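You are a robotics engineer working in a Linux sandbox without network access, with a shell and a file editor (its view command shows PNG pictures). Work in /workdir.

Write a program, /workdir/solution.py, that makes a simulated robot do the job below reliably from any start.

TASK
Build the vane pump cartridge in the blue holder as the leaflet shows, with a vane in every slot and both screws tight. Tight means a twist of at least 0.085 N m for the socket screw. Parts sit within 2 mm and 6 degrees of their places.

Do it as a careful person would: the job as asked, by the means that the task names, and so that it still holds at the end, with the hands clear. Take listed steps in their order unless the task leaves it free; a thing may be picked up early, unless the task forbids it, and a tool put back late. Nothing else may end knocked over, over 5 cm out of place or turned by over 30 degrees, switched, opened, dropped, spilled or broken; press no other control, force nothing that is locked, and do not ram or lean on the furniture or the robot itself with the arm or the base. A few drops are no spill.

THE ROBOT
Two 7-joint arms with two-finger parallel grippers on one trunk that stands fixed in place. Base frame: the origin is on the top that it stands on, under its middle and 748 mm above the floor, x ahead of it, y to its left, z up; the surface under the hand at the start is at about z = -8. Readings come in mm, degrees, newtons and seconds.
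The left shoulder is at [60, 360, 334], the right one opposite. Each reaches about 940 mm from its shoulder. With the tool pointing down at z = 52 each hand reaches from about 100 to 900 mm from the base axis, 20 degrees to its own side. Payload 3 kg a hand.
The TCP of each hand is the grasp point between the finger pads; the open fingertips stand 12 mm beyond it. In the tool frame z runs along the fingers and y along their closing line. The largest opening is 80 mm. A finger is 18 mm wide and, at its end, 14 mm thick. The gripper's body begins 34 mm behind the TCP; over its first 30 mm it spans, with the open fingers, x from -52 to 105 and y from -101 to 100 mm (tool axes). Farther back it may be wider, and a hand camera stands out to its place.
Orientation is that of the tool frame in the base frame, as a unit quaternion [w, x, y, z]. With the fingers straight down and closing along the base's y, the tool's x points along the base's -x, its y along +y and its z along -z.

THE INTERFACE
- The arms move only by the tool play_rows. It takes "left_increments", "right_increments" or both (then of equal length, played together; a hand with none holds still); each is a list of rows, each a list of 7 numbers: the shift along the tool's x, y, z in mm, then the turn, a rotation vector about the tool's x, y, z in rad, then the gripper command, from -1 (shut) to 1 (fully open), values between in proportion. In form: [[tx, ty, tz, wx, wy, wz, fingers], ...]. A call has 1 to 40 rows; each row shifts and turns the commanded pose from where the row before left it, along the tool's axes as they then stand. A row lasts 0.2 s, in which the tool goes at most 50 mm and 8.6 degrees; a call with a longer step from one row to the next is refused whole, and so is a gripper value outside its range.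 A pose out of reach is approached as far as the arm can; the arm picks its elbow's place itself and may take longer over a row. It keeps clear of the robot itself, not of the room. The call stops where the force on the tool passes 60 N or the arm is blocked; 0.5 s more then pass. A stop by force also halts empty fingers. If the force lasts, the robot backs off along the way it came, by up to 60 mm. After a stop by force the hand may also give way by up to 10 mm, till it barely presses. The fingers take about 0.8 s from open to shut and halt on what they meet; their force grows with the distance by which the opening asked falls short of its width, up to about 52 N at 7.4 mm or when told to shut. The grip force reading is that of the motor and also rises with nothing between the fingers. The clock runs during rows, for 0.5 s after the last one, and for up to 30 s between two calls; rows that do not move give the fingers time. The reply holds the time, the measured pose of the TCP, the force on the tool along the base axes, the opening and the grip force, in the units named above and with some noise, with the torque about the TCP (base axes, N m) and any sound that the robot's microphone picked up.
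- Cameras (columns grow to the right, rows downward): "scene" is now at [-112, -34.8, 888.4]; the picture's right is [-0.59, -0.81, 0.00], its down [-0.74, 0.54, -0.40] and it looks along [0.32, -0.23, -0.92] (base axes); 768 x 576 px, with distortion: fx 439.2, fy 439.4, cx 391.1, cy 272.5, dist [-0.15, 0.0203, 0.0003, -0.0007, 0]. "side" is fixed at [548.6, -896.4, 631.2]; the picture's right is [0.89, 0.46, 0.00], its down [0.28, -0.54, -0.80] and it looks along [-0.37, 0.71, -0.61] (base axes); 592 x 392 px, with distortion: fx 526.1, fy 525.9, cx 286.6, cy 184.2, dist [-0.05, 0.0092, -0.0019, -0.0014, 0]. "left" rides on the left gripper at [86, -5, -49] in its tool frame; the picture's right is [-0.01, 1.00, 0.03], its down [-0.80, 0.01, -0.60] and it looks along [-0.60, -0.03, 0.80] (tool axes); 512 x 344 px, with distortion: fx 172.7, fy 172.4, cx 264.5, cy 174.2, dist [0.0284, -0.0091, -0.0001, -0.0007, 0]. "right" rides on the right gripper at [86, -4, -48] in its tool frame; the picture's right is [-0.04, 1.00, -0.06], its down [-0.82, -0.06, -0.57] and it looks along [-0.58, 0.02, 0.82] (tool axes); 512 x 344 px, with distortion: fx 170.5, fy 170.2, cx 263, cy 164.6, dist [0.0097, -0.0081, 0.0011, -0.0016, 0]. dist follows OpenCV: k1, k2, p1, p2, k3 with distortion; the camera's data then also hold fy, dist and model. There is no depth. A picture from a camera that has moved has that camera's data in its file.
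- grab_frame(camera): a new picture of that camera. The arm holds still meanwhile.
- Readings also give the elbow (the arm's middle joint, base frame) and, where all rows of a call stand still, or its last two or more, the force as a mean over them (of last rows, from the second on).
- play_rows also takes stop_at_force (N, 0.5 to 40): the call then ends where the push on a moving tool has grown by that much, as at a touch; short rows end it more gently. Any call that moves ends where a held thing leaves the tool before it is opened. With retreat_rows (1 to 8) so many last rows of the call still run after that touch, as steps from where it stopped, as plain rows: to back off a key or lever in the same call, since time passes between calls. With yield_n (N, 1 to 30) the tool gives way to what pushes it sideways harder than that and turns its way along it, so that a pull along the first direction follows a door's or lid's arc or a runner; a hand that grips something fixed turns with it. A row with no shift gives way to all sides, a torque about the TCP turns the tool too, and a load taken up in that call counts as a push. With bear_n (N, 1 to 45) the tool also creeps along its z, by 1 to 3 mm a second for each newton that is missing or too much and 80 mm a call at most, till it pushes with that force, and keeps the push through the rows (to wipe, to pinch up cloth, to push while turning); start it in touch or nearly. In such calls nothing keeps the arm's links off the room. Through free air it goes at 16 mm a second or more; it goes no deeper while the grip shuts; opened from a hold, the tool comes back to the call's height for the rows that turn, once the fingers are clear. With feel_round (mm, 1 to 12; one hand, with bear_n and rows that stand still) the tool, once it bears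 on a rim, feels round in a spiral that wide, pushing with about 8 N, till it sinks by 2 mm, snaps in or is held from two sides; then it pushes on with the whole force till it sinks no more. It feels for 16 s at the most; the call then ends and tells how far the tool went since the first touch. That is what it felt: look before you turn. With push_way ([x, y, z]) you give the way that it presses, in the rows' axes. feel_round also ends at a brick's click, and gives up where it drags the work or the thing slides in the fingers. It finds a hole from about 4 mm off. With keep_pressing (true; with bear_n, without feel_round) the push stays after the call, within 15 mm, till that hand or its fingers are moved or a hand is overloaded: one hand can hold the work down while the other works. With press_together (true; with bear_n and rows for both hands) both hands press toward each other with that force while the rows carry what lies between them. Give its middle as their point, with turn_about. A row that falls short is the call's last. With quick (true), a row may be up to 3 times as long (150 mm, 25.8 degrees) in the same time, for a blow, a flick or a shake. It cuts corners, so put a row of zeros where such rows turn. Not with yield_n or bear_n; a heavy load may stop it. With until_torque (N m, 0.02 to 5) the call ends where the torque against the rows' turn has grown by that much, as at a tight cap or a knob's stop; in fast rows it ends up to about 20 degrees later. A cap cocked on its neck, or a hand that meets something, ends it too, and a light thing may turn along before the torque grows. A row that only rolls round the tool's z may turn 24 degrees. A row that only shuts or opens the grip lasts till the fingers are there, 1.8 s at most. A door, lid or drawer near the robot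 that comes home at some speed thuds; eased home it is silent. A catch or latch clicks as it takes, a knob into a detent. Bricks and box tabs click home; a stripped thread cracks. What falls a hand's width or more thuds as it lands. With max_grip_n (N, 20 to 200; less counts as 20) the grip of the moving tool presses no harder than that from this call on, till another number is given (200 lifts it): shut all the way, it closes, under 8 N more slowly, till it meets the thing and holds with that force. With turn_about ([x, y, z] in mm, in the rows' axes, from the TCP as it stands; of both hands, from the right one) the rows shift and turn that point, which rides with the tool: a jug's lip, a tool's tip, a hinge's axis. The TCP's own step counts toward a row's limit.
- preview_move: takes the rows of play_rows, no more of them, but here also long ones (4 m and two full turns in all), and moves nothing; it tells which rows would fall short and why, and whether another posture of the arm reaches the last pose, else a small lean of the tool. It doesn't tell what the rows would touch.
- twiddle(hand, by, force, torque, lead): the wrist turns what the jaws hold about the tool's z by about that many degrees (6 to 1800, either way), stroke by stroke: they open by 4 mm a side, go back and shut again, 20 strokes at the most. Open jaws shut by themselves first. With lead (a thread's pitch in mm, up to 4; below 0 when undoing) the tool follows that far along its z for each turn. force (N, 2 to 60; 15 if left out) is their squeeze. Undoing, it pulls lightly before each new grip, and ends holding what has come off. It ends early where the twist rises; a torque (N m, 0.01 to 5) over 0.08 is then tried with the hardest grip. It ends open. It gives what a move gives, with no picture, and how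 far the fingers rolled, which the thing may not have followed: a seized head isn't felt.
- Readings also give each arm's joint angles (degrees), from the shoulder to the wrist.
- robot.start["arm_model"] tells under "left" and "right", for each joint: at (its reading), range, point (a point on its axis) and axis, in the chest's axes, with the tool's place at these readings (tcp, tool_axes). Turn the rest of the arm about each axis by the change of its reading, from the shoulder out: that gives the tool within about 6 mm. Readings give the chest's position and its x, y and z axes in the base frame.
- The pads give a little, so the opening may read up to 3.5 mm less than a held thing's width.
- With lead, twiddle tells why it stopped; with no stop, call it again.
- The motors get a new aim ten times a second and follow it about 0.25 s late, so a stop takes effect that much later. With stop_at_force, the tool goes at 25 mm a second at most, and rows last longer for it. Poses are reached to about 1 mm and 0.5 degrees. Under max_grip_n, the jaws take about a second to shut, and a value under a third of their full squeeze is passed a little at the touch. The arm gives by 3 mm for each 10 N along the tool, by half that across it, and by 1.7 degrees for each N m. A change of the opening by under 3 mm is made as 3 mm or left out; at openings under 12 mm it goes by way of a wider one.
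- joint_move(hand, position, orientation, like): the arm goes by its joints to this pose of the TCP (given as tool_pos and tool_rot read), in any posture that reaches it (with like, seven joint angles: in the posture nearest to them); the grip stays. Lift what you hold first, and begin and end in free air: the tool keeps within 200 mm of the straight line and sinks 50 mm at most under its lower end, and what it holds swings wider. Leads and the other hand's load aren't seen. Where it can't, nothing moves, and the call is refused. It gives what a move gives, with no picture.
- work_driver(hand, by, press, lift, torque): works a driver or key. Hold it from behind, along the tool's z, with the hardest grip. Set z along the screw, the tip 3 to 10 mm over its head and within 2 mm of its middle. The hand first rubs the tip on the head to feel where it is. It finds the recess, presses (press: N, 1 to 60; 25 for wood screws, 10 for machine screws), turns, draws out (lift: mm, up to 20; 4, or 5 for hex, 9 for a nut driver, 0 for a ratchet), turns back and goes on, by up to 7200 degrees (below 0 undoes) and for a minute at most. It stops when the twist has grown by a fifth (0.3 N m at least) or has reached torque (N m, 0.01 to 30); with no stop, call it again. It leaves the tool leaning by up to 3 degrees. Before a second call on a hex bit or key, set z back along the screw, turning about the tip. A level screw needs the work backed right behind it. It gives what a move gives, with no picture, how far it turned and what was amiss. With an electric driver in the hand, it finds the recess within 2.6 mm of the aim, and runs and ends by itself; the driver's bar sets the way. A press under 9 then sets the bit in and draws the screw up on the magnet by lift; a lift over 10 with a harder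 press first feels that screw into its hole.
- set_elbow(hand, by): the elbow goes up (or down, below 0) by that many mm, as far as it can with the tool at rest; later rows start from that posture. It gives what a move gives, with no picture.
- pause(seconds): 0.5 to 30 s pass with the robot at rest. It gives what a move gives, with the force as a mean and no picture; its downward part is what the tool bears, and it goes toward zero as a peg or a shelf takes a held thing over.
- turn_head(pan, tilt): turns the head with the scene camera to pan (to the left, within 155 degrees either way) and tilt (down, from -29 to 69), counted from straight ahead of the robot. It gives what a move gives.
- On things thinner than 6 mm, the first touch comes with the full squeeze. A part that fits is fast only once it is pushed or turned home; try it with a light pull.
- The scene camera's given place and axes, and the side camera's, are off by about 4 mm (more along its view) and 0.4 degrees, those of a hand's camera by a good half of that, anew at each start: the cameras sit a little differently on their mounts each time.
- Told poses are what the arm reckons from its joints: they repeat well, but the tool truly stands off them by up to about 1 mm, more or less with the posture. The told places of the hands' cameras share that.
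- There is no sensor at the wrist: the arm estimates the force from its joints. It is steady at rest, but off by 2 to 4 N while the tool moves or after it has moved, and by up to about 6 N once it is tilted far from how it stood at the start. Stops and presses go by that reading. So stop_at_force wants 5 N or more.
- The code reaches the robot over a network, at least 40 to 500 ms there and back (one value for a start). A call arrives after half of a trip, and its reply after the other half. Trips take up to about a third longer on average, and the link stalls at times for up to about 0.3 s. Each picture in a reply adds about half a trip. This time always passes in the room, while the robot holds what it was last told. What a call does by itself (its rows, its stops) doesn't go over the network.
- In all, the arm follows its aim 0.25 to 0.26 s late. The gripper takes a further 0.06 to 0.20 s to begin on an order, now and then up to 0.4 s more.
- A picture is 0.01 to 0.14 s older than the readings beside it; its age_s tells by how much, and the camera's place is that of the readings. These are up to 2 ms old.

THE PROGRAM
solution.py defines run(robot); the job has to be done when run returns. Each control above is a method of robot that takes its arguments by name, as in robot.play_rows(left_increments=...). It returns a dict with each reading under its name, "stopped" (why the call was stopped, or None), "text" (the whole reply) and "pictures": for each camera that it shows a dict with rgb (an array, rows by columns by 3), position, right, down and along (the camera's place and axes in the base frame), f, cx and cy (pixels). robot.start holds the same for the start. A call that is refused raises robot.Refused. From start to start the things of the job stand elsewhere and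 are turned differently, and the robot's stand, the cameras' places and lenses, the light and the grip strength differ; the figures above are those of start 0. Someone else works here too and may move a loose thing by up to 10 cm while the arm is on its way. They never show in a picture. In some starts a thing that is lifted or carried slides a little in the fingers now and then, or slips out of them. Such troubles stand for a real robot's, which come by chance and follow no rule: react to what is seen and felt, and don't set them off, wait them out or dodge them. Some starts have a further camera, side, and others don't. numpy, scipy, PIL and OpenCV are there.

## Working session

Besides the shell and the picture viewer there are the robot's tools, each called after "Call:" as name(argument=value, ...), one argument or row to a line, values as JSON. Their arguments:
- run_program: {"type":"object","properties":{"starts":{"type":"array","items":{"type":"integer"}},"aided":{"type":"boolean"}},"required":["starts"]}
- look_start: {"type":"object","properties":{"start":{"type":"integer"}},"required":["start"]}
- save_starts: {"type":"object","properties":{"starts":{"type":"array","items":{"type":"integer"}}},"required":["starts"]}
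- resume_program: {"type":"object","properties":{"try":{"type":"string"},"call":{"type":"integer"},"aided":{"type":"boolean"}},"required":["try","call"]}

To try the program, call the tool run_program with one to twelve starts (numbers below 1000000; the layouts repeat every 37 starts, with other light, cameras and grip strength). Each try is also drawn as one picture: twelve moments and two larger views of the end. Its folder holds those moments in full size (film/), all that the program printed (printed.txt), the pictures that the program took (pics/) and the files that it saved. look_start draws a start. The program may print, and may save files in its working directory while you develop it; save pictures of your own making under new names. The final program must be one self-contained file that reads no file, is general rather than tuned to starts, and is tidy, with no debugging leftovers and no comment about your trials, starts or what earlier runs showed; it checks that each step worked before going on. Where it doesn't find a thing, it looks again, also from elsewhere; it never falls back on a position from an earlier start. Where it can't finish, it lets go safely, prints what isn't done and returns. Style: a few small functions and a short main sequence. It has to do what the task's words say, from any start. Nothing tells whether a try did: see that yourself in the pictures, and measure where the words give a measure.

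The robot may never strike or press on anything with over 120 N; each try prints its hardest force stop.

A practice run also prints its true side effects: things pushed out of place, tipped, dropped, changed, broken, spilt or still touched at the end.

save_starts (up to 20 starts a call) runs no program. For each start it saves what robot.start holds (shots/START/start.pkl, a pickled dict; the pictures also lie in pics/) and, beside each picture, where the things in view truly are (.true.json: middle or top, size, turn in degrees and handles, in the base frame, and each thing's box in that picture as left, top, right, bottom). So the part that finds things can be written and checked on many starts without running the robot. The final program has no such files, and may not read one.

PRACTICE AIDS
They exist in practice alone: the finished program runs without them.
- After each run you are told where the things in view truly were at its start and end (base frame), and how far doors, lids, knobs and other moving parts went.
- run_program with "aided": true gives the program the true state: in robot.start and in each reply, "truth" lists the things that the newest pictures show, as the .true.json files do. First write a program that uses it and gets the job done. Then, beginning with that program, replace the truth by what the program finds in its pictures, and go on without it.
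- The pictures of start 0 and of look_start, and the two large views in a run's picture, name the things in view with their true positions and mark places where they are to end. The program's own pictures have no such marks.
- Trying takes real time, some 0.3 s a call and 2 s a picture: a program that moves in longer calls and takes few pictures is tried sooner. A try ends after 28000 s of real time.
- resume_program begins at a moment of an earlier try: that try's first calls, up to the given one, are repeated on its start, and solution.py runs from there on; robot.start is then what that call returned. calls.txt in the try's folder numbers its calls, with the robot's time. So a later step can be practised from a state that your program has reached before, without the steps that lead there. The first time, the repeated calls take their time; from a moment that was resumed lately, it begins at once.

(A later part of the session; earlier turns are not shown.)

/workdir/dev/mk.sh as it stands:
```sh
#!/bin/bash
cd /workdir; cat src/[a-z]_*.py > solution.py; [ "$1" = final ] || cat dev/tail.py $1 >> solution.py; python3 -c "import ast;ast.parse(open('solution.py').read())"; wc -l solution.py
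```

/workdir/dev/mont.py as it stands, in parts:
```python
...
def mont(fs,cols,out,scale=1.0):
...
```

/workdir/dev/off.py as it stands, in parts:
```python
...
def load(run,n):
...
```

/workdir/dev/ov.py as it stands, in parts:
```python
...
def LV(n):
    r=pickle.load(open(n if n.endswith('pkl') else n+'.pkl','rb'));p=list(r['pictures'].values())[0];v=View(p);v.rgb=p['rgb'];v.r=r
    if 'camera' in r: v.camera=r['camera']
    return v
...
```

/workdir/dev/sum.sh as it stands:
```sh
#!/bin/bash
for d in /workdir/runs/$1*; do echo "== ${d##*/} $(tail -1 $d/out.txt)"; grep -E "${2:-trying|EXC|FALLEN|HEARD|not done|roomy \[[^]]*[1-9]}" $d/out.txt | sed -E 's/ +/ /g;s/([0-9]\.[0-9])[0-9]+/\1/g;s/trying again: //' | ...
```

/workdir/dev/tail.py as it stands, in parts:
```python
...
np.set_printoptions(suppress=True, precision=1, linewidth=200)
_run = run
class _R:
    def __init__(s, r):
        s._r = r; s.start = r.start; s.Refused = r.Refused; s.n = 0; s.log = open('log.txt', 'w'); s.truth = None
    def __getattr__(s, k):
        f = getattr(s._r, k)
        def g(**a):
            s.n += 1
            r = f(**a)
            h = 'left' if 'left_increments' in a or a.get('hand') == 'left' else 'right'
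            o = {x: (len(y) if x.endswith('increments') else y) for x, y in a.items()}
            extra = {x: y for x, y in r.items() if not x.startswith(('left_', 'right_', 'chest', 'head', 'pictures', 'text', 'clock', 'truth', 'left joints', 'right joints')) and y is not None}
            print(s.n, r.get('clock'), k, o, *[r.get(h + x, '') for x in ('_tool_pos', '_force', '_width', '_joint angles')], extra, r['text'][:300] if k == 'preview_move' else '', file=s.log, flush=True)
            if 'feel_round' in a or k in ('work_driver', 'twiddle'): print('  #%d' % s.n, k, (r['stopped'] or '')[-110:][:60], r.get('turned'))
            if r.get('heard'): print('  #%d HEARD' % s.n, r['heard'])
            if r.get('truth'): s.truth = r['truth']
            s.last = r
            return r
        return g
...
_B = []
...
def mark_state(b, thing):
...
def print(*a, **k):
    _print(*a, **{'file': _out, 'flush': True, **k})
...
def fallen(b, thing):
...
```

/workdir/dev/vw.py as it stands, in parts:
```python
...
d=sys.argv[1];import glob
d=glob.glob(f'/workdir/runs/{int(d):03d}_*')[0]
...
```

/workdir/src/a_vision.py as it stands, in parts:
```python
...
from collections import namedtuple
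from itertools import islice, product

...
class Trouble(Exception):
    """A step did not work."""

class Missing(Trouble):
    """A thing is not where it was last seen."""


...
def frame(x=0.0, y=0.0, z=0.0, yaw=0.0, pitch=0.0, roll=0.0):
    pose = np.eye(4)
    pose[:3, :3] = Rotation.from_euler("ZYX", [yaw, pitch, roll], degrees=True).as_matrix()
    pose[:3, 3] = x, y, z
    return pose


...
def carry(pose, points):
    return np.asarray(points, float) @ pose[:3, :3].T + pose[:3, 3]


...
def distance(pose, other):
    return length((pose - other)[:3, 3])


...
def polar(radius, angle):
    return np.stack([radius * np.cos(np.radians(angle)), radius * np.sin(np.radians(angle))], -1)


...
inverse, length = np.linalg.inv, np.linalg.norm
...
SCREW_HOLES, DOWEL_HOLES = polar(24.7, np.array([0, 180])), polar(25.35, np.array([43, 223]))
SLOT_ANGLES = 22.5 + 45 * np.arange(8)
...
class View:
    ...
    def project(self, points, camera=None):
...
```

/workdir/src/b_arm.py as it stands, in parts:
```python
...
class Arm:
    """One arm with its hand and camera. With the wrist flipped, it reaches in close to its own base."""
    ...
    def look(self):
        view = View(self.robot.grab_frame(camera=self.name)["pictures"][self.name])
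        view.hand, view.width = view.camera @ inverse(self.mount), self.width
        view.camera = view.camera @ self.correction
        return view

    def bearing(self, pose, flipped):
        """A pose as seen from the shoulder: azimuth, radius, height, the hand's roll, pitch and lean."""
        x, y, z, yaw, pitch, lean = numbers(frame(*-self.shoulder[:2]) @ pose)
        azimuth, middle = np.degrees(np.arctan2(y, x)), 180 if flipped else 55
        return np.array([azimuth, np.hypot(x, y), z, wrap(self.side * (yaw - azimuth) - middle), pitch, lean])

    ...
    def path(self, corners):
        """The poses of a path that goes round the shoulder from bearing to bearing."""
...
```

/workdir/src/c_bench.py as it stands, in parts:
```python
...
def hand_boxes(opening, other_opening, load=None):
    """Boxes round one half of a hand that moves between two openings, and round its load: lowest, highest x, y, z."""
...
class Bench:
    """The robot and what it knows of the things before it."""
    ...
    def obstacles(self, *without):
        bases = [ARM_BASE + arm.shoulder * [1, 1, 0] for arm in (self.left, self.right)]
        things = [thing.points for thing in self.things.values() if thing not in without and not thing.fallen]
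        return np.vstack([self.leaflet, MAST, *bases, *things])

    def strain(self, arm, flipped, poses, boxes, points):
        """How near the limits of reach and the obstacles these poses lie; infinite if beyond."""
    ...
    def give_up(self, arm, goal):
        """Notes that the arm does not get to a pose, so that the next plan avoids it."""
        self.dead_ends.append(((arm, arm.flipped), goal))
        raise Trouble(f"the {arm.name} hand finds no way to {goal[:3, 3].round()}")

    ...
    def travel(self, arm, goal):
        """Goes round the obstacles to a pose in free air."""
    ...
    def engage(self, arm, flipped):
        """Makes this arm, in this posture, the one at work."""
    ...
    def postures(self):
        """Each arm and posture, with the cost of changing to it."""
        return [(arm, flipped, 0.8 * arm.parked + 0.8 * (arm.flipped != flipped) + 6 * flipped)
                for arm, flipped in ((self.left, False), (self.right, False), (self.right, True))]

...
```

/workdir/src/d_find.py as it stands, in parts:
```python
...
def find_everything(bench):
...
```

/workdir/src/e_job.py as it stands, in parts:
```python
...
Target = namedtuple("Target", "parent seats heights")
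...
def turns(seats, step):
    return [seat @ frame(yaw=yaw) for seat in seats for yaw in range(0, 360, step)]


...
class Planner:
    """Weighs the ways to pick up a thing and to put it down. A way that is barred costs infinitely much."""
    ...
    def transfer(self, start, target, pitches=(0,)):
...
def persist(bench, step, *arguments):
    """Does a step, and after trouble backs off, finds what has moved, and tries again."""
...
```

Call:
run_program(
  starts=[2,13,18,11],
  aided=true,
)

```text
start 2: the program ran to its end; ended at 976 s after 515 calls; force stops 0; side effects: none; picture: runs/037_start2/film.png
truly, at the start (base frame, mm): notched port plate middle [325.0, 318.0, -3.0], turned -130.0 degrees; slotted rotor middle [251.0, 133.0, 2.0], turned 165.0 degrees; cam ring middle [212.0, -64.0, 2.0], turned -16.0 degrees; hubbed pressure plate middle [332.0, 76.0, 3.0], turned -51.0 degrees; vane middle [213.0, -169.0, 7.0], turned -134.0 degrees; vane middle [239.0, -194.0, 7.0], turned -134.0 degrees; vane middle [265.0, -218.0, 7.0], turned 50.0 degrees; vane middle [291.0, -243.0, 7.0], turned -134.0 degrees; vane middle [238.0, -143.0, 7.0], turned -134.0 degrees; vane middle [264.0, -168.0, 7.0], turned -134.0 degrees; vane middle [290.0, -192.0, 7.0], turned 46.0 degrees; vane middle [316.0, -217.0, 7.0], turned -134.0 degrees; dowel pin middle [465.0, -101.0, 18.0], turned 109.0 degrees; dowel pin middle [455.0, -134.0, 18.0], turned 75.0 degrees; socket screw middle [446.0, -167.0, 21.0], turned 77.0 degrees; socket screw middle [437.0, -199.0, 21.0], turned 38.0 degrees
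truly, at the end (base frame, mm): notched port plate middle [310.0, -22.0, 9.0], turned -88.0 degrees; slotted rotor middle [311.0, -22.0, 28.0], turned 92.0 degrees; cam ring middle [310.0, -23.0, 28.0], turned -88.0 degrees; hubbed pressure plate middle [310.0, -23.0, 53.0], turned -88.0 degrees; vane middle [316.0, -35.0, 28.0], turned -66.0 degrees; vane middle [315.0, -9.0, 28.0], turned -110.0 degrees; vane middle [324.0, -16.0, 28.0], turned 25.0 degrees; vane middle [297.0, -17.0, 28.0], turned 159.0 degrees; vane middle [251.0, -72.0, -8.0], turned -170.0 degrees; vane middle [296.0, -28.0, 28.0], turned -156.0 degrees; vane middle [305.0, -35.0, 28.0], turned 69.0 degrees; vane middle [305.0, -10.0, 28.0], turned -66.0 degrees; dowel pin middle [293.0, -5.0, 25.0], turned 140.0 degrees; dowel pin middle [328.0, -40.0, 25.0], turned 96.0 degrees; socket screw middle [309.0, 2.0, 33.0], turned 25.0 degrees; socket screw middle [311.0, -47.0, 33.0], turned 25.0 degrees

start 13: the program ran to its end; ended at 1488 s after 565 calls; force stops 0; side effects: none; picture: runs/037_start13/film.png
truly, at the start (base frame, mm): notched port plate middle [314.0, 120.0, 1.0], turned -65.0 degrees; slotted rotor middle [53.0, 100.0, 6.0], turned 20.0 degrees; cam ring middle [185.0, 1.0, 6.0], turned -50.0 degrees; hubbed pressure plate middle [452.0, 75.0, 7.0], turned -128.0 degrees; vane middle [149.0, -148.0, 11.0], turned -147.0 degrees; vane middle [169.0, -178.0, 11.0], turned -147.0 degrees; vane middle [188.0, -208.0, 11.0], turned -147.0 degrees; vane middle [208.0, -238.0, 11.0], turned -147.0 degrees; vane middle [179.0, -128.0, 11.0], turned -147.0 degrees; vane middle [199.0, -158.0, 11.0], turned -147.0 degrees; vane middle [218.0,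 -188.0, 11.0], turned -147.0 degrees; vane middle [238.0, -219.0, 11.0], turned -147.0 degrees; dowel pin middle [432.0, -150.0, 22.0], turned -24.0 degrees; dowel pin middle [424.0, -183.0, 22.0], turned -21.0 degrees; socket screw middle [416.0, -217.0, 24.0], turned 111.0 degrees; socket screw middle [408.0, -250.0, 24.0], turned 135.0 degrees
truly, at the end (base frame, mm): notched port plate middle [303.0, -15.0, 13.0], turned -92.0 degrees; cam ring middle [304.0, -15.0, 32.0], turned -93.0 degrees; hubbed pressure plate middle [304.0, -15.0, 57.0], turned -93.0 degrees; vane middle [290.0, -9.0, 32.0], turned 157.0 degrees; vane middle [298.0, -28.0, 32.0], turned -113.0 degrees; vane middle [299.0, -2.0, 32.0], turned -68.0 degrees; vane middle [309.0, -2.0, 32.0], turned -114.0 degrees; vane middle [317.0, -21.0, 32.0], turned 158.0 degrees; vane middle [318.0, -10.0, 32.0], turned -160.0 degrees; vane middle [309.0, -28.0, 32.0], turned -68.0 degrees; vane middle [290.0, -21.0, 32.0], turned -160.0 degrees; dowel pin middle [287.0, 4.0, 30.0], turned 33.0 degrees; socket screw middle [304.0, 10.0, 36.0], turned 98.0 degrees; socket screw middle [303.0, -40.0, 36.0], turned 128.0 degrees; t-handle hex key middle [397.0, -295.0, 41.0], turned -13.0 degrees; pin block middle [415.0, -220.0, 7.0], turned -103.0 degrees

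start 18: the program ran to its end; ended at 1189 s after 531 calls; force stops 0; side effects: none; picture: runs/037_start18/film.png
truly, at the start (base frame, mm): notched port plate middle [84.0, -179.0, 2.0], turned 112.0 degrees; slotted rotor middle [350.0, -28.0, 6.0], turned 140.0 degrees; cam ring middle [168.0, 73.0, 7.0], turned 119.0 degrees; hubbed pressure plate middle [418.0, -47.0, 8.0], turned 107.0 degrees; vane middle [175.0, -231.0, 11.0], turned -159.0 degrees; vane middle [188.0, -264.0, 11.0], turned -159.0 degrees; vane middle [201.0, -298.0, 11.0], turned -159.0 degrees; vane middle [213.0, -332.0, 11.0], turned -159.0 degrees; vane middle [208.0, -218.0, 11.0], turned -156.0 degrees; vane middle [221.0, -252.0, 11.0], turned -159.0 degrees; vane middle [234.0, -285.0, 11.0], turned -159.0 degrees; vane middle [247.0, -319.0, 11.0], turned -159.0 degrees; dowel pin middle [443.0, -216.0, 23.0], turned 98.0 degrees; dowel pin middle [438.0, -250.0, 23.0], turned 19.0 degrees; socket screw middle [432.0, -283.0, 25.0], turned -45.0 degrees; socket screw middle [427.0, -317.0, 25.0], turned 55.0 degrees
truly, at the end (base frame, mm): notched port plate middle [283.0, -133.0, 14.0], turned -88.0 degrees; slotted rotor middle [283.0, -133.0, 32.0], turned -88.0 degrees; cam ring middle [283.0, -133.0, 33.0], turned 91.0 degrees; hubbed pressure plate middle [283.0, -133.0, 58.0], turned 91.0 degrees; vane middle [289.0, -146.0, 32.0], turned -67.0 degrees; vane middle [278.0, -146.0, 32.0], turned -112.0 degrees; vane middle [288.0, -120.0, 32.0], turned -112.0 degrees; vane middle [297.0, -127.0, 32.0], turned -157.0 degrees; vane middle [270.0, -128.0, 32.0], turned 158.0 degrees; vane middle [271.0, -139.0, 32.0], turned -157.0 degrees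; vane middle [277.0, -121.0, 32.0], turned -67.0 degrees; vane middle [296.0, -138.0, 32.0], turned 158.0 degrees; dowel pin middle [301.0, -151.0, 30.0], turned -175.0 degrees; dowel pin middle [265.0, -115.0, 30.0], turned 105.0 degrees; socket screw middle [284.0, -158.0, 37.0], turned -93.0 degrees; socket screw middle [282.0, -109.0, 37.0], turned -5.0 degrees

start 11: the program ran to its end; ended at 1227 s after 548 calls; force stops 0; side effects: none; picture: runs/037_start11/film.png
truly, at the start (base frame, mm): notched port plate middle [394.0, -50.0, 3.0], turned 13.0 degrees; slotted rotor middle [111.0, -175.0, 8.0], turned 130.0 degrees; cam ring middle [297.0, 7.0, 8.0], turned 155.0 degrees; hubbed pressure plate middle [157.0, 30.0, 9.0], turned 6.0 degrees; vane middle [334.0, -285.0, 13.0], turned -135.0 degrees; vane middle [359.0, -310.0, 13.0], turned -135.0 degrees; vane middle [385.0, -336.0, 13.0], turned -135.0 degrees; vane middle [410.0, -361.0, 13.0], turned -135.0 degrees; vane middle [360.0, -259.0, 13.0], turned -135.0 degrees; vane middle [385.0, -285.0, 13.0], turned -135.0 degrees; vane middle [410.0, -311.0, 13.0], turned -135.0 degrees; vane middle [436.0, -336.0, 13.0], turned 44.0 degrees; dowel pin middle [402.0, -170.0, 24.0], turned -68.0 degrees; dowel pin middle [431.0, -188.0, 24.0], turned -11.0 degrees; socket screw middle [460.0, -206.0, 26.0], turned -2.0 degrees; socket screw middle [488.0, -224.0, 26.0], turned -9.0 degrees
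truly, at the end (base frame, mm): notched port plate middle [270.0, -138.0, 15.0], turned -47.0 degrees; slotted rotor middle [271.0, -138.0, 34.0], turned 43.0 degrees; cam ring middle [270.0, -137.0, 34.0], turned -4.0 degrees; hubbed pressure plate middle [270.0, -137.0, 59.0], turned -46.0 degrees; vane middle [258.0, -132.0, 34.0], turned 155.0 degrees; vane middle [258.0, -142.0, 34.0], turned -159.0 degrees; vane middle [266.0, -124.0, 34.0], turned -70.0 degrees; vane middle [276.0, -124.0, 34.0], turned -115.0 degrees; vane middle [283.0, -143.0, 34.0], turned 155.0 degrees; vane middle [264.0, -152.0, 34.0], turned -114.0 degrees; vane middle [284.0, -132.0, 34.0], turned 21.0 degrees; socket screw middle [254.0, -119.0, 38.0], turned 5.0 degrees; socket screw middle [287.0, -156.0, 38.0], turned 138.0 degrees; t-handle hex key middle [527.0, -248.0, 43.0], turned 58.0 degrees; pin block middle [463.0, -208.0, 9.0], turned -32.0 degrees; vane block middle [384.0, -309.0, 3.0], turned -45.0 degrees
```

```bash
cd /workdir; dev/sum.sh 037
```

```text
== 037_start11 calls 548 cpu 20
the left hand finds no way to [ 102. -196. 52.]
the left hand finds no way to [ 98. -206. 52.]
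the left hand finds no way to [ 107. -200. 52.]
the cam ring slipped out of the fingers
#201FALLEN cam ring 201 [ 238. -169. 71. -46.] holder [ 270. -138. -4. -45.]
 FALLEN at [ 119. -187. 12.4] tilt 180
no hand can take the cam ring
the left hand finds no way to [ 121. -196. 52.]
== 037_start13 calls 565 cpu 44
the cam ring is not where it was
2x a screw is not tight
== 037_start18 calls 531 cpu 16
roomy [-17. 10. 0. -0.] 10
== 037_start2 calls 515 cpu 16
the rotor slipped out of the fingers
#151FALLEN rotor 151 [253. 132. 34. -15.] holder [310. -23. -10. -86.]
 FALLEN at [251. 133. 11.8] tilt 0
roomy [ 11. -17. 0. -0.] 8
the vane slipped out of the fingers
#361FALLEN vane 361 [255. -54. 64. 1.] holder [310. -23. -10. -86.]
 FALLEN at [251. -72. 1.8] tilt 90
```

```bash
cd /workdir; grep -nE "work_driver|driven|tight|not where|INHAND.* [2-9]$|press | top " runs/037_start13/out.txt | sed -E 's/ +/ /g' | cut -c1-130; grep -B3 "not where" runs/037_start13/out.txt | cut -c1-150
```

```text
28: press 15 [-0.2 -0.5 12.1 -0.2]
29: press 30 [ 0. -0.6 8.4 -0.2]
30: press 45 [ 0.3 -0.5 -0.1 -0.1]
31: top 1.981732400096753
32: top 1.181732400096756
40: press 15 [-0.1 -0.6 12.1 -0.2]
41: press 30 [ 0.4 -0.6 8.3 -0.2]
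42: press 45 [ 0.2 -0.5 -2.6 -0.2]
43: top 0.481732400096746
55:trying again: the cam ring is not where it was
161: #496 work_driver the bit has found no recess 0.0
162: driven [-0.5 -0.1 5.6 62. -0.2 -1.1]
164:trying again: a screw is not tight
169: #506 work_driver 576.0
170: driven [ -2.2 -1.7 6. -142.1 -0.9 0.7]
171: #508 work_driver the bit has found no recess 271.0
172: driven [ -1.8 -0.6 1.6 -63.2 -2.1 1.9]
174:trying again: a screw is not tight
179: #523 work_driver 637.0
180: driven [ -2.1 -1.4 4.9 -139.2 -1.6 0.7]
181: #525 work_driver 91.0
182: driven [ -1.4 -1.3 3.4 -142.7 -1.7 0.1]
183: #527 work_driver the twist has grown 17.0
184: driven [ -0.3 -1.2 -4.5 -90.6 -1.6 0.5]
185: #529 work_driver the twist has grown 5.0
186: driven [-0.2 -1.1 -4.4 81.2 -2.1 0.3]
190: INHAND [-1.2 0.3 1. ] 2
192: #540 work_driver 407.0
193: driven [ -2.8 -0. 9.7 -136.5 -1.9 -0. ]
194: #542 work_driver 819.0
195: driven [ -1.5 -0.1 4.5 -142. -1.8 0.1]
196: #544 work_driver 101.0
197: driven [ -1.3 -0.8 5.1 -142.1 -1.8 -0.2]
198: #546 work_driver 121.0
199: driven [ -1. 0.2 6.5 -140.5 -1.9 -0.2]
200: #548 work_driver the twist has grown 156.0
201: driven [ -0.6 0.4 -4.3 -121. -1.8 0.3]
202: #550 work_driver the twist has grown 5.0
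203: driven [ -0.7 0.6 -4.3 -67.1 -1.6 0.2]
 TRUE 167 [0.6 0.1] 0.7 0
plan cam ring 2.7 ('right', False, [-105.0, 0.0])
#170 locate cam ring 0.11 0.15 moved [ -6.9 -19.3   0.   83.5]
trying again: the cam ring is not where it was
```

```bash
cd /workdir; for s in 18 11 2; do echo == $s; grep -E "work_driver|driven|press | top " runs/037_start$s/out.txt | sed -E 's/ +/ /g;s/work_driver//' | cut -c1-75 | tr '\n' '|'; echo; done; ls -la --time-style=full-iso runs/037_start*/out.txt runs/037_start*/solution.py | awk '{print $7,$9}'
```

```text
== 18
 press 15 [ 0.1 -0.2 8.8 -0.1]| press 30 [ 0.5 -0.5 -0.1 -0.2]| top 0.5332760085126154| press 15 [-0.3 0.1 10.5 0. ]| press 30 [0.6 0.3 4.9 0.1]| press 45 [ 0.3 -0.1 -2.9 0.1]| top 0.13327600851260968| #490  774.0| driven [ 0.1 0. 7.3 -111.8 0.2 -0.6]| #492  140.0| driven [ -1.3 0.2 4.4 -115.2 0.2 -0.6]| #494  301.0| driven [ 0.4 -1.2 3.1 -124.8 -0.3 -0.1]| #496  the twist has grown 446.0| driven [ -0.6 1.1 -4.9 -87.9 -1. -0.1]| #498  the twist has grown 5.0| driven [ 0.4 0.3 -5.2 142.4 -0.7 -0.2]| #508  524.0| driven [ -1. 1.3 8.2 -150.6 -0.1 -0.9]| #510  131.0| driven [ 0.8 0.5 4.2 -157.3 0.1 -0.6]| #512  the twist has grown 1013.0| driven [ 0.2 0.5 -5.1 -105.1 0.3 -0.3]| #514  the twist has grown 6.0| driven [ 0.4 0.1 -5.2 126.9 -0. -0.6]|
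== 11
 press 15 [-0.4 0.5 -0.1 0.1]| top 0.7067265486785885| press 15 [-0.4 -0.2 0.7 -0.1]| top 1.10672654867858| top 0.5067265486785715| #502  660.0| driven [ 1.3 0.7 10.1 -136.5 -0.9 0.3]| #504  490.0| driven [ 1.2 0.3 6.7 -142.3 -0.8 0.2]| #506  508.0| driven [ 1.2 1.3 6. -140.2 -1. 0.4]| #508  480.0| driven [ 0.7 -0.2 5.4 -136.9 -0.4 -0.6]| #510  the twist has grown 52.0| driven [ 1.5 0.5 -1.3 32.2 0.1 -0.6]| #512  the twist has grown 0.0| driven [ 1.2 0.9 -1.6 22.6 0.1 -0.9]| #523  643.0| driven [ -0.6 -0.7 8.6 -132.9 -0.2 -1.6]| #525  510.0| driven [ -1.3 -0.1 7.5 -137.8 -0.2 -1.6]| #527  369.0| driven [ 0.1 0.8 6.5 -135.6 -1. -0.3]| #529  489.0| driven [ -0.9 0.5 4.6 -133.8 -0.3 -0.7]| #531  the twist has grown 223.0| driven [ -0.9 -0.1 -1.4 -114. -0.2 -0.8]| #533  the twist has grown 51.0| driven [-0.6 -0.1 -1.4 65. -0.6 0.1]| #535  the twist has grown 5.0| driven [-1. 0.1 -1.2 2.8 -0.6 -0.2]|
== 2
 press 15 [ 0.5 -0. 8.5 -0.3]| press 30 [ 0.8 0. -0.2 -0.4]| top 0.08387862210726382| press 15 [ 0.4 -0.1 12.1 0.4]| press 30 [ 0.7 -0.1 4.7 0.3]| press 45 [ 0.8 0. -2.2 0.3]| top 0.5838786221072638| #477  689.0| driven [ -1.5 1.7 7. -98. 0.1 0.1]| #479  857.0| driven [ 0.7 2. 4.5 -106.1 0.3 -1. ]| #481  191.0| driven [ 0.6 1.1 5.3 -101.6 -0.1 -0.9]| #483  the twist has grown 20.0| driven [ 0.2 0.9 -1.7 -19. -0.4 -0.9]| #485  the twist has grown 5.0| driven [ 1.6 0.4 -2. 34.1 0.6 -0.4]| #495  697.0| driven [ 0.2 0.7 8.4 -115.2 0.2 -0.8]| #497  839.0| driven [ -0.1 1.3 7.1 -103.9 0.3 -0.1]| #499  the twist has grown 622.0| driven [ 0.1 0.7 -1.7 -17. -0.2 -0.9]| #501  the twist has grown 4.0| driven [ 0.3 0.1 -1.7 36.9 -0.1 -0.7]|
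01:04:30.212101721 runs/037_start11/out.txt
00:18:46.316032805 runs/037_start11/solution.py
01:06:04.259000368 runs/037_start13/out.txt
00:18:44.359721286 runs/037_start13/solution.py
00:53:12.445698865 runs/037_start18/out.txt
00:18:40.075386831 runs/037_start18/solution.py
00:48:38.369127680 runs/037_start2/out.txt
00:18:44.549752292 runs/037_start2/solution.py
```

```bash
cd /workdir/dev; cat vw.py ov.py mont.py; python3 - <<'E'
import pickle,cv2,numpy as np
ims=[pickle.load(open(f,'rb')) for f in ('../runs/037_start2/v0361.pkl','../runs/037_start11/v0201.pkl')]
ims=[cv2.resize(list(d['pictures'].values())[0]['rgb'],None,fx=1.5,fy=1.5,interpolation=cv2.INTER_CUBIC) for d in ims]
cv2.imwrite('../out/m.png' if __import__('os').path.isdir('../out') else 'out/m.png',np.hstack(ims)[...,::-1])
E
ls ../out out 2>/dev/null | head
```

```text
from ov import *
d=sys.argv[1];import glob
d=glob.glob(f'/workdir/runs/{int(d):03d}_*')[0]
ims=[]
for n in sys.argv[2:]:
    v=LV(f'{d}/v{int(n):04d}');im=v.rgb[...,::-1].copy();h,w=im.shape[:2];im=im[:h*3//4,w//2-h*3//8:w//2+h*3//8];im=cv2.resize(im,(400,400),interpolation=cv2.INTER_CUBIC);cv2.putText(im,n,(3,20),0,.6,(0,255,255),2);ims.append(im)
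mont(ims,4,'/workdir/out/m.png')
import sys,json,pickle,time;sys.path[:0]=['/workdir/src','/workdir/dev']
from a_vision import *
from mont import mont
np.set_printoptions(suppress=True,precision=2,linewidth=170)
def LV(n):
    r=pickle.load(open(n if n.endswith('pkl') else n+'.pkl','rb'));p=list(r['pictures'].values())[0];v=View(p);v.rgb=p['rgb'];v.r=r
    if 'camera' in r: v.camera=r['camera']
    return v
def overlay(v,edges,pose,half=45,size=500,corr=np.eye(4),centre=None,gain=1.0):
    cam=v.camera@corr
    c=carry(pose,[0,0,np.median(edges[:,5])] if centre is None else centre);u=v.project(c,cam);h=half*v.focal[0]/carry(inverse(cam),c)[2];k=size/2/h
    M=np.array([[k,0,size/2-k*u[0]],[0,k,size/2-k*u[1]]]);im=cv2.warpAffine(np.clip(v.rgb[...,::-1]*gain,0,255).astype(np.uint8),M,(size,size),flags=cv2.INTER_CUBIC)
    pts,nr,fd,w=match_edges(v,cam,edges,pose,1.5)
    for a,b,x in zip(v.project(carry(pose,pts),cam),fd,w):
        a=(M@[*a,1]).round().astype(int);b=(M@[*b,1]).round().astype(int)
        if x>.2: cv2.line(im,tuple(map(int,a)),tuple(map(int,b)),(0,255,255),1)
        cv2.circle(im,tuple(map(int,a)),1,(0,255,0) if x>.2 else (0,0,255),-1)
    return im
import cv2,numpy as np,sys
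def mont(fs,cols,out,scale=1.0):
    ims=[cv2.imread(f) if isinstance(f,str) else f for f in fs]
    ims=[cv2.resize(i,None,fx=scale,fy=scale,interpolation=cv2.INTER_AREA if scale<1 else cv2.INTER_CUBIC) for i in ims]
    h=max(i.shape[0] for i in ims);w=max(i.shape[1] for i in ims)
    rows=(len(ims)+cols-1)//cols
    M=np.zeros((rows*h,cols*w,3),np.uint8)
    for k,i in enumerate(ims):
        if i.ndim==2:i=cv2.cvtColor(i,cv2.COLOR_GRAY2BGR)
        M[k//cols*h:k//cols*h+i.shape[0],k%cols*w:k%cols*w+i.shape[1]]=i
    cv2.imwrite(out,M)
if __name__=='__main__':
    mont(sys.argv[4:],int(sys.argv[2]),sys.argv[1],float(sys.argv[3]))
../out:
a.png
a.txt
b.png
b.txt
c1a.txt
c1b.txt
cam.png
hub.png
m.png
```

View /workdir/out/m.png

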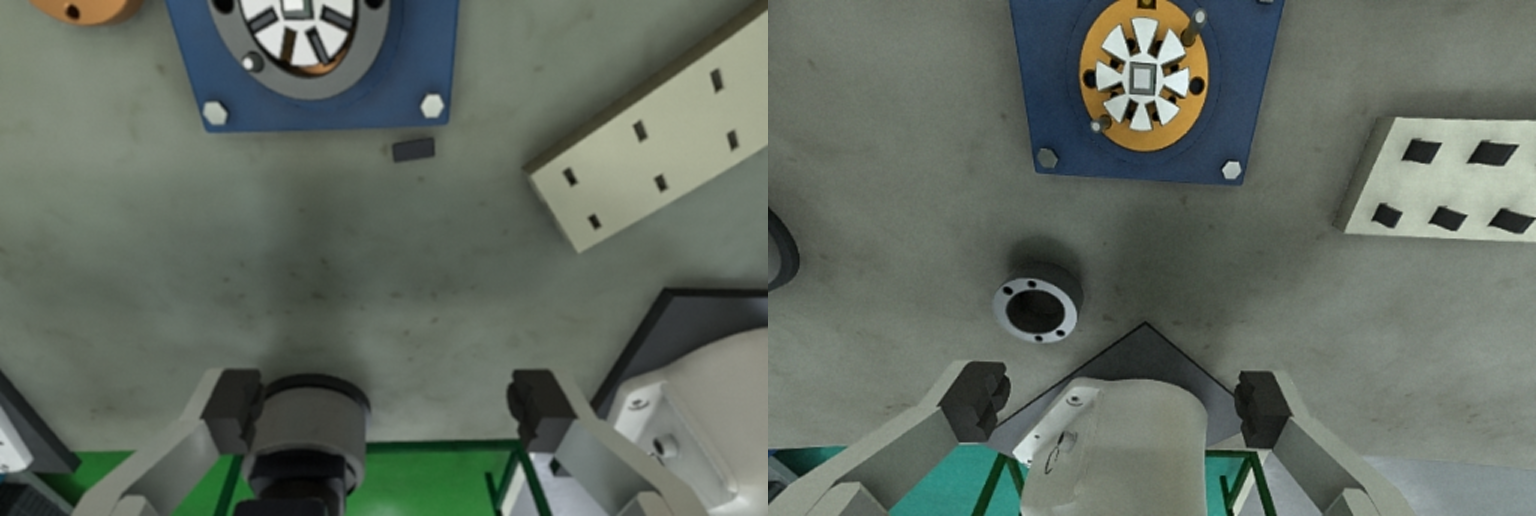

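```bash
cd /workdir; python3 - <<'E'
import pickle
d=pickle.load(open('runs/037_start2/v0361.pkl','rb'))
print([t for t in d['truth'] if t['name']=='vane' and t['tilt']>40]);print({t['name'] for t in d['truth']})
E
cd dev; python3 - <<'E'
from ov import *
import re,glob
ims=[]
for s in (2,13,18,11):
    d=f'/workdir/runs/037_start{s}';t=open(d+'/out.txt').read()
    ns=[int(x) for x in re.findall(r'down 24[^\n]*\n#(\d+) TRUE',t)]
    print(s,ns,[x for x in re.findall(r'down 24 \[([^\]]*)',t)][:3])
    for n in (ns[0],ns[2],ns[4],ns[-1]):
        v=LV(f'{d}/v{n:04d}');P=v.r['things']['rotor'];g=np.mgrid[-33:33:0.25,-33:33:0.25].transpose(1,2,0)
        px=v.project(carry(P,np.dstack([g,0*g[...,0]+23.4]))).astype(np.float32)
        ims.append(cv2.remap(v.rgb[...,::-1],px[...,0],px[...,1],cv2.INTER_CUBIC))
mont(ims,4,'/workdir/out/m.png')
E
```

```text
[{'name': 'vane', 'centre': [251.0, -72.0, -8.0], 'size': [10.0, 3.0, 24.0], 'yaw': -170.0, 'tilt': 90, 'foot_top_z': [-10.0, -7.0]}]
{'hubbed pressure plate', 'vane', 'dowel pin', 'socket screw', 'slotted rotor', 'cam ring', 'notched port plate'}
2 [234, 254, 275, 300, 321, 348, 396] ['-0.1 -0.  18.9  0.5', ' 0.4 -0.  18.8 -0.5', '-0.2  0.2 19.1  0.1']
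13 [256, 277, 298, 319, 341, 361, 386, 408] [' 0.5  0.4 19.8  0.1', ' 0.  -0.  19.  -0.1', ' 0.3  0.1 18.6  0. ']
18 [235, 257, 277, 300, 322, 345, 371, 407] ['-0.3  0.5 18.6 -0.1', ' 0.2 -0.4 19.1 -0. ', ' 0.4  0.2 19.8  0.1']
11 [254, 274, 294, 319, 351, 373, 396, 418] [' 0.  -0.1 18.2 -0.1', ' 0.3 -0.2 19.9 -0.1', '-0.   0.  18.6  0.3']
```

View /workdir/out/m.png

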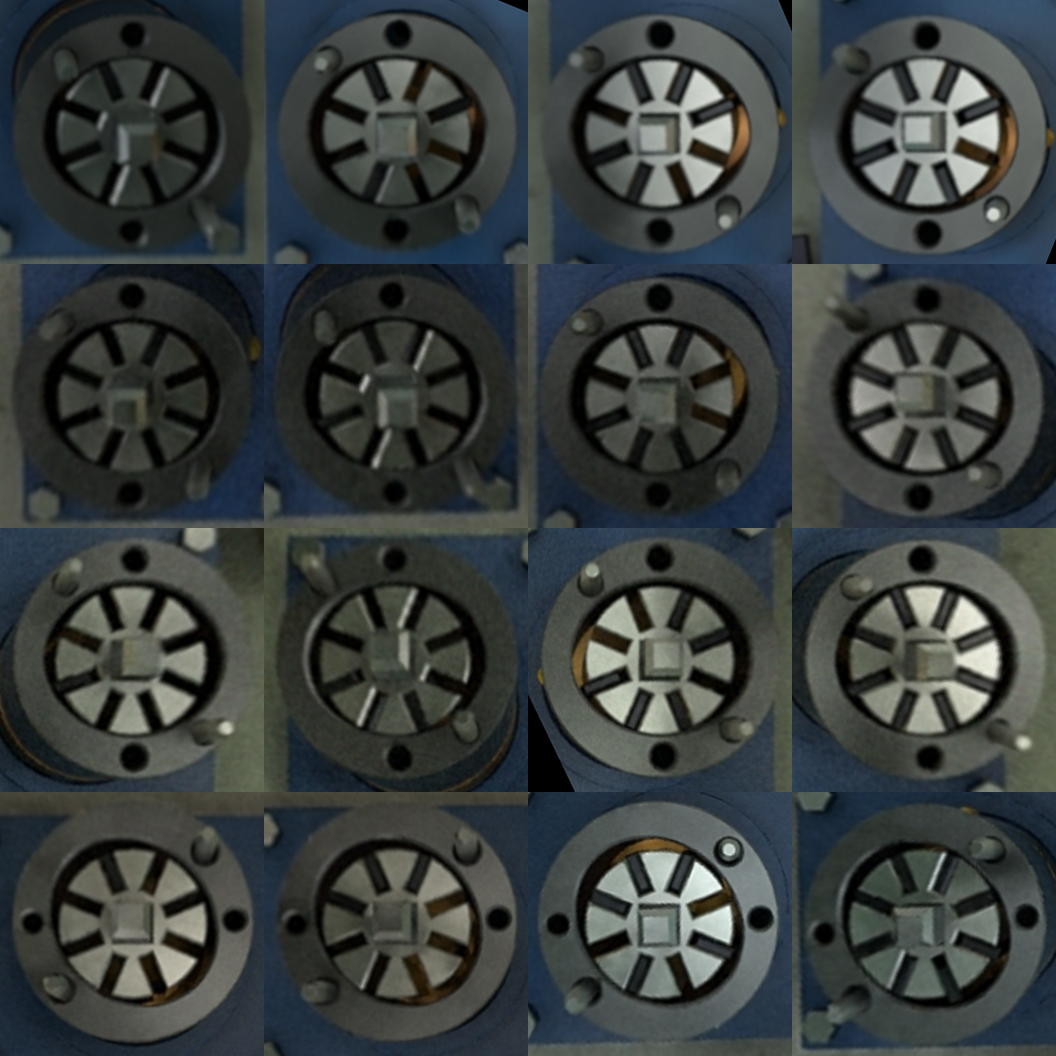

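```bash
cd /workdir; cat >> src/d_find.py <<'E'


def look_round(bench, centre, height):
    """Pictures of a place from as many as four sides."""
    points, boxes = bench.obstacles(), hand_boxes(80, 80)
    stands = [frame(*centre, yaw) @ frame(x, y, height) for yaw in range(0, 360, 30)
              for x, y in ((10, 0), (-50, 0), (10, 70), (10, -70))]
    choices = [(arm, flipped, change, [pose for pose in stands if bench.strain(arm, flipped, [pose], boxes, points) < 3])
               for arm, flipped, change in bench.postures()]
    arm, flipped, _, stands = max(choices, key=lambda choice: len(choice[3]) - 8 * choice[2])
    bench.engage(arm, flipped)
    arm.opening, chosen = 80, []
    for _ in stands[:4]:
        chosen.append(max(stands, key=lambda pose: min([110] + [distance(pose @ arm.mount, other @ arm.mount) for other in chosen])
                          - 0.7 * length(pose[:2, 3] - centre[:2])))
    views = []
    for pose in sorted(chosen, key=lambda pose: arm.bearing(pose, flipped)[3]):
        with suppress(OutOfReach):
            bench.travel(arm, pose)
            views.append(arm.look())
    return views
E
python3 - <<'E'
s=open('src/a_vision.py').read()
s=s.replace('from itertools','from contextlib import suppress\nfrom itertools').replace('''class Missing(Trouble):''','''class OutOfReach(Trouble):
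    """An arm does not get to a pose."""


class Missing(Trouble):''')
open('src/a_vision.py','w').write(s)
s=open('src/c_bench.py').read()
s=s.replace('raise Trouble(f"the {arm.name} hand finds no way','raise OutOfReach(f"the {arm.name} hand finds no way')
open('src/c_bench.py','w').write(s)
s=open('dev/tail.py').read()
s=s.replace('''            s.n += 1
            r = f(**a)
''','''            s.n += 1
            key = next((x for x in a if x.endswith('increments')), None); drop = False
            if k == 'play_rows' and FUSE and _B and getattr(_B[0], key.split('_')[0]).load:
                if len(a) > 1: FUSE.clear()
                elif FUSE[0] < len(a[key]):
                    w = getattr(_B[0], key.split('_')[0]).width; i = FUSE.pop(); drop = True
                    a[key] = [row[:6] + [min(1, (w + 14) / 40 - 1) if j >= i else row[6]] for j, row in enumerate((a[key] + [[0] * 7] * 3)[:i + 3])]
                else: FUSE[0] -= len(a[key])
            r = f(**a)
            if drop: r['stopped'] = 'the held thing left the tool (forced)'
''').replace('_run = run\n','''_run = run
FUSE = []; DROPS = {}; RNG = np.random.default_rng(0)
_grasp = Arm.grasp
def _grasp2(self, thing, *a):
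    _grasp(self, thing, *a)
    FUSE.clear()
    name = next(k for k, t in _B[0].things.items() if t is thing)
    if name in DROPS and not any(f.name == 'slide_block' for f in traceback.extract_stack()): FUSE.append(DROPS.pop(name))
Arm.grasp = _grasp2
''')
open('dev/tail.py','w').write(s)
E
cat > dev/x1.py <<'E'
def recover(bench, thing):
    n = bench.robot.n
    look_round(bench, [*thing.pose[:2, 3], bench.table], 115)
    print('SET', n, bench.robot.n, thing.kind)
    fallen(bench, thing)
def _run(robot):
    b = Bench(robot); rng = np.random.default_rng(int(abs(robot.start['left_tool_pos'][0]) * 10))
    find_everything(b); mark_state(b, None); T = b.things
    def put(name, parent, seats, *heights):
        persist(b, install, T[name], Target(T[parent], seats, heights))
    for k in T:
        if k[:4] in ('vane', 'scre', 'key', 'pres') or k == 'dowel 2': DROPS[k] = int(rng.integers(2, 15))
    put("port plate", "holder", [frame(z=12)], 60, 44, 11, 0)
    for name in ("dowel 1", "dowel 2"):
        put(name, "port plate", turns([frame(*hole) for hole in DOWEL_HOLES], 15), 62, 14, 12)
    put("rotor", "holder", turns([frame(z=26)], 90), 48, 30, 0)
    put("cam ring", "port plate", turns([frame(z=14)], 180), 48, 32, 0)
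    slots = turns([frame(*polar(14.2, angle), 0, angle) for angle in SLOT_ANGLES], 180)
    names = sorted((f'vane {i}' for i in range(1, 9)), key=lambda k: Planner(b, T[k]).transfer(T[k].pose, Target(T['rotor'], slots, (48, 24, 21))).cost)
    for k in names[:4]: put(k, 'rotor', slots, 48, 24, 21)
    if rng.random() < 0.6: del DROPS['pressure plate']
    put("pressure plate", "cam ring", turns([frame(z=24)], 180), 24, 8, 0)
    for name in ("screw 2", "screw 1"):
        put(name, "cam ring", turns([frame(*hole, -9) for hole in SCREW_HOLES], 15), 75, 45, 11)
    DROPS['key'] = int(rng.integers(3, 11))
    put('key', 'cam ring', turns([frame(*SCREW_HOLES[0], 42)], 15), 26, 20, 13)
E
dev/mk.sh dev/x1.py
```

```text
1282 solution.py
```

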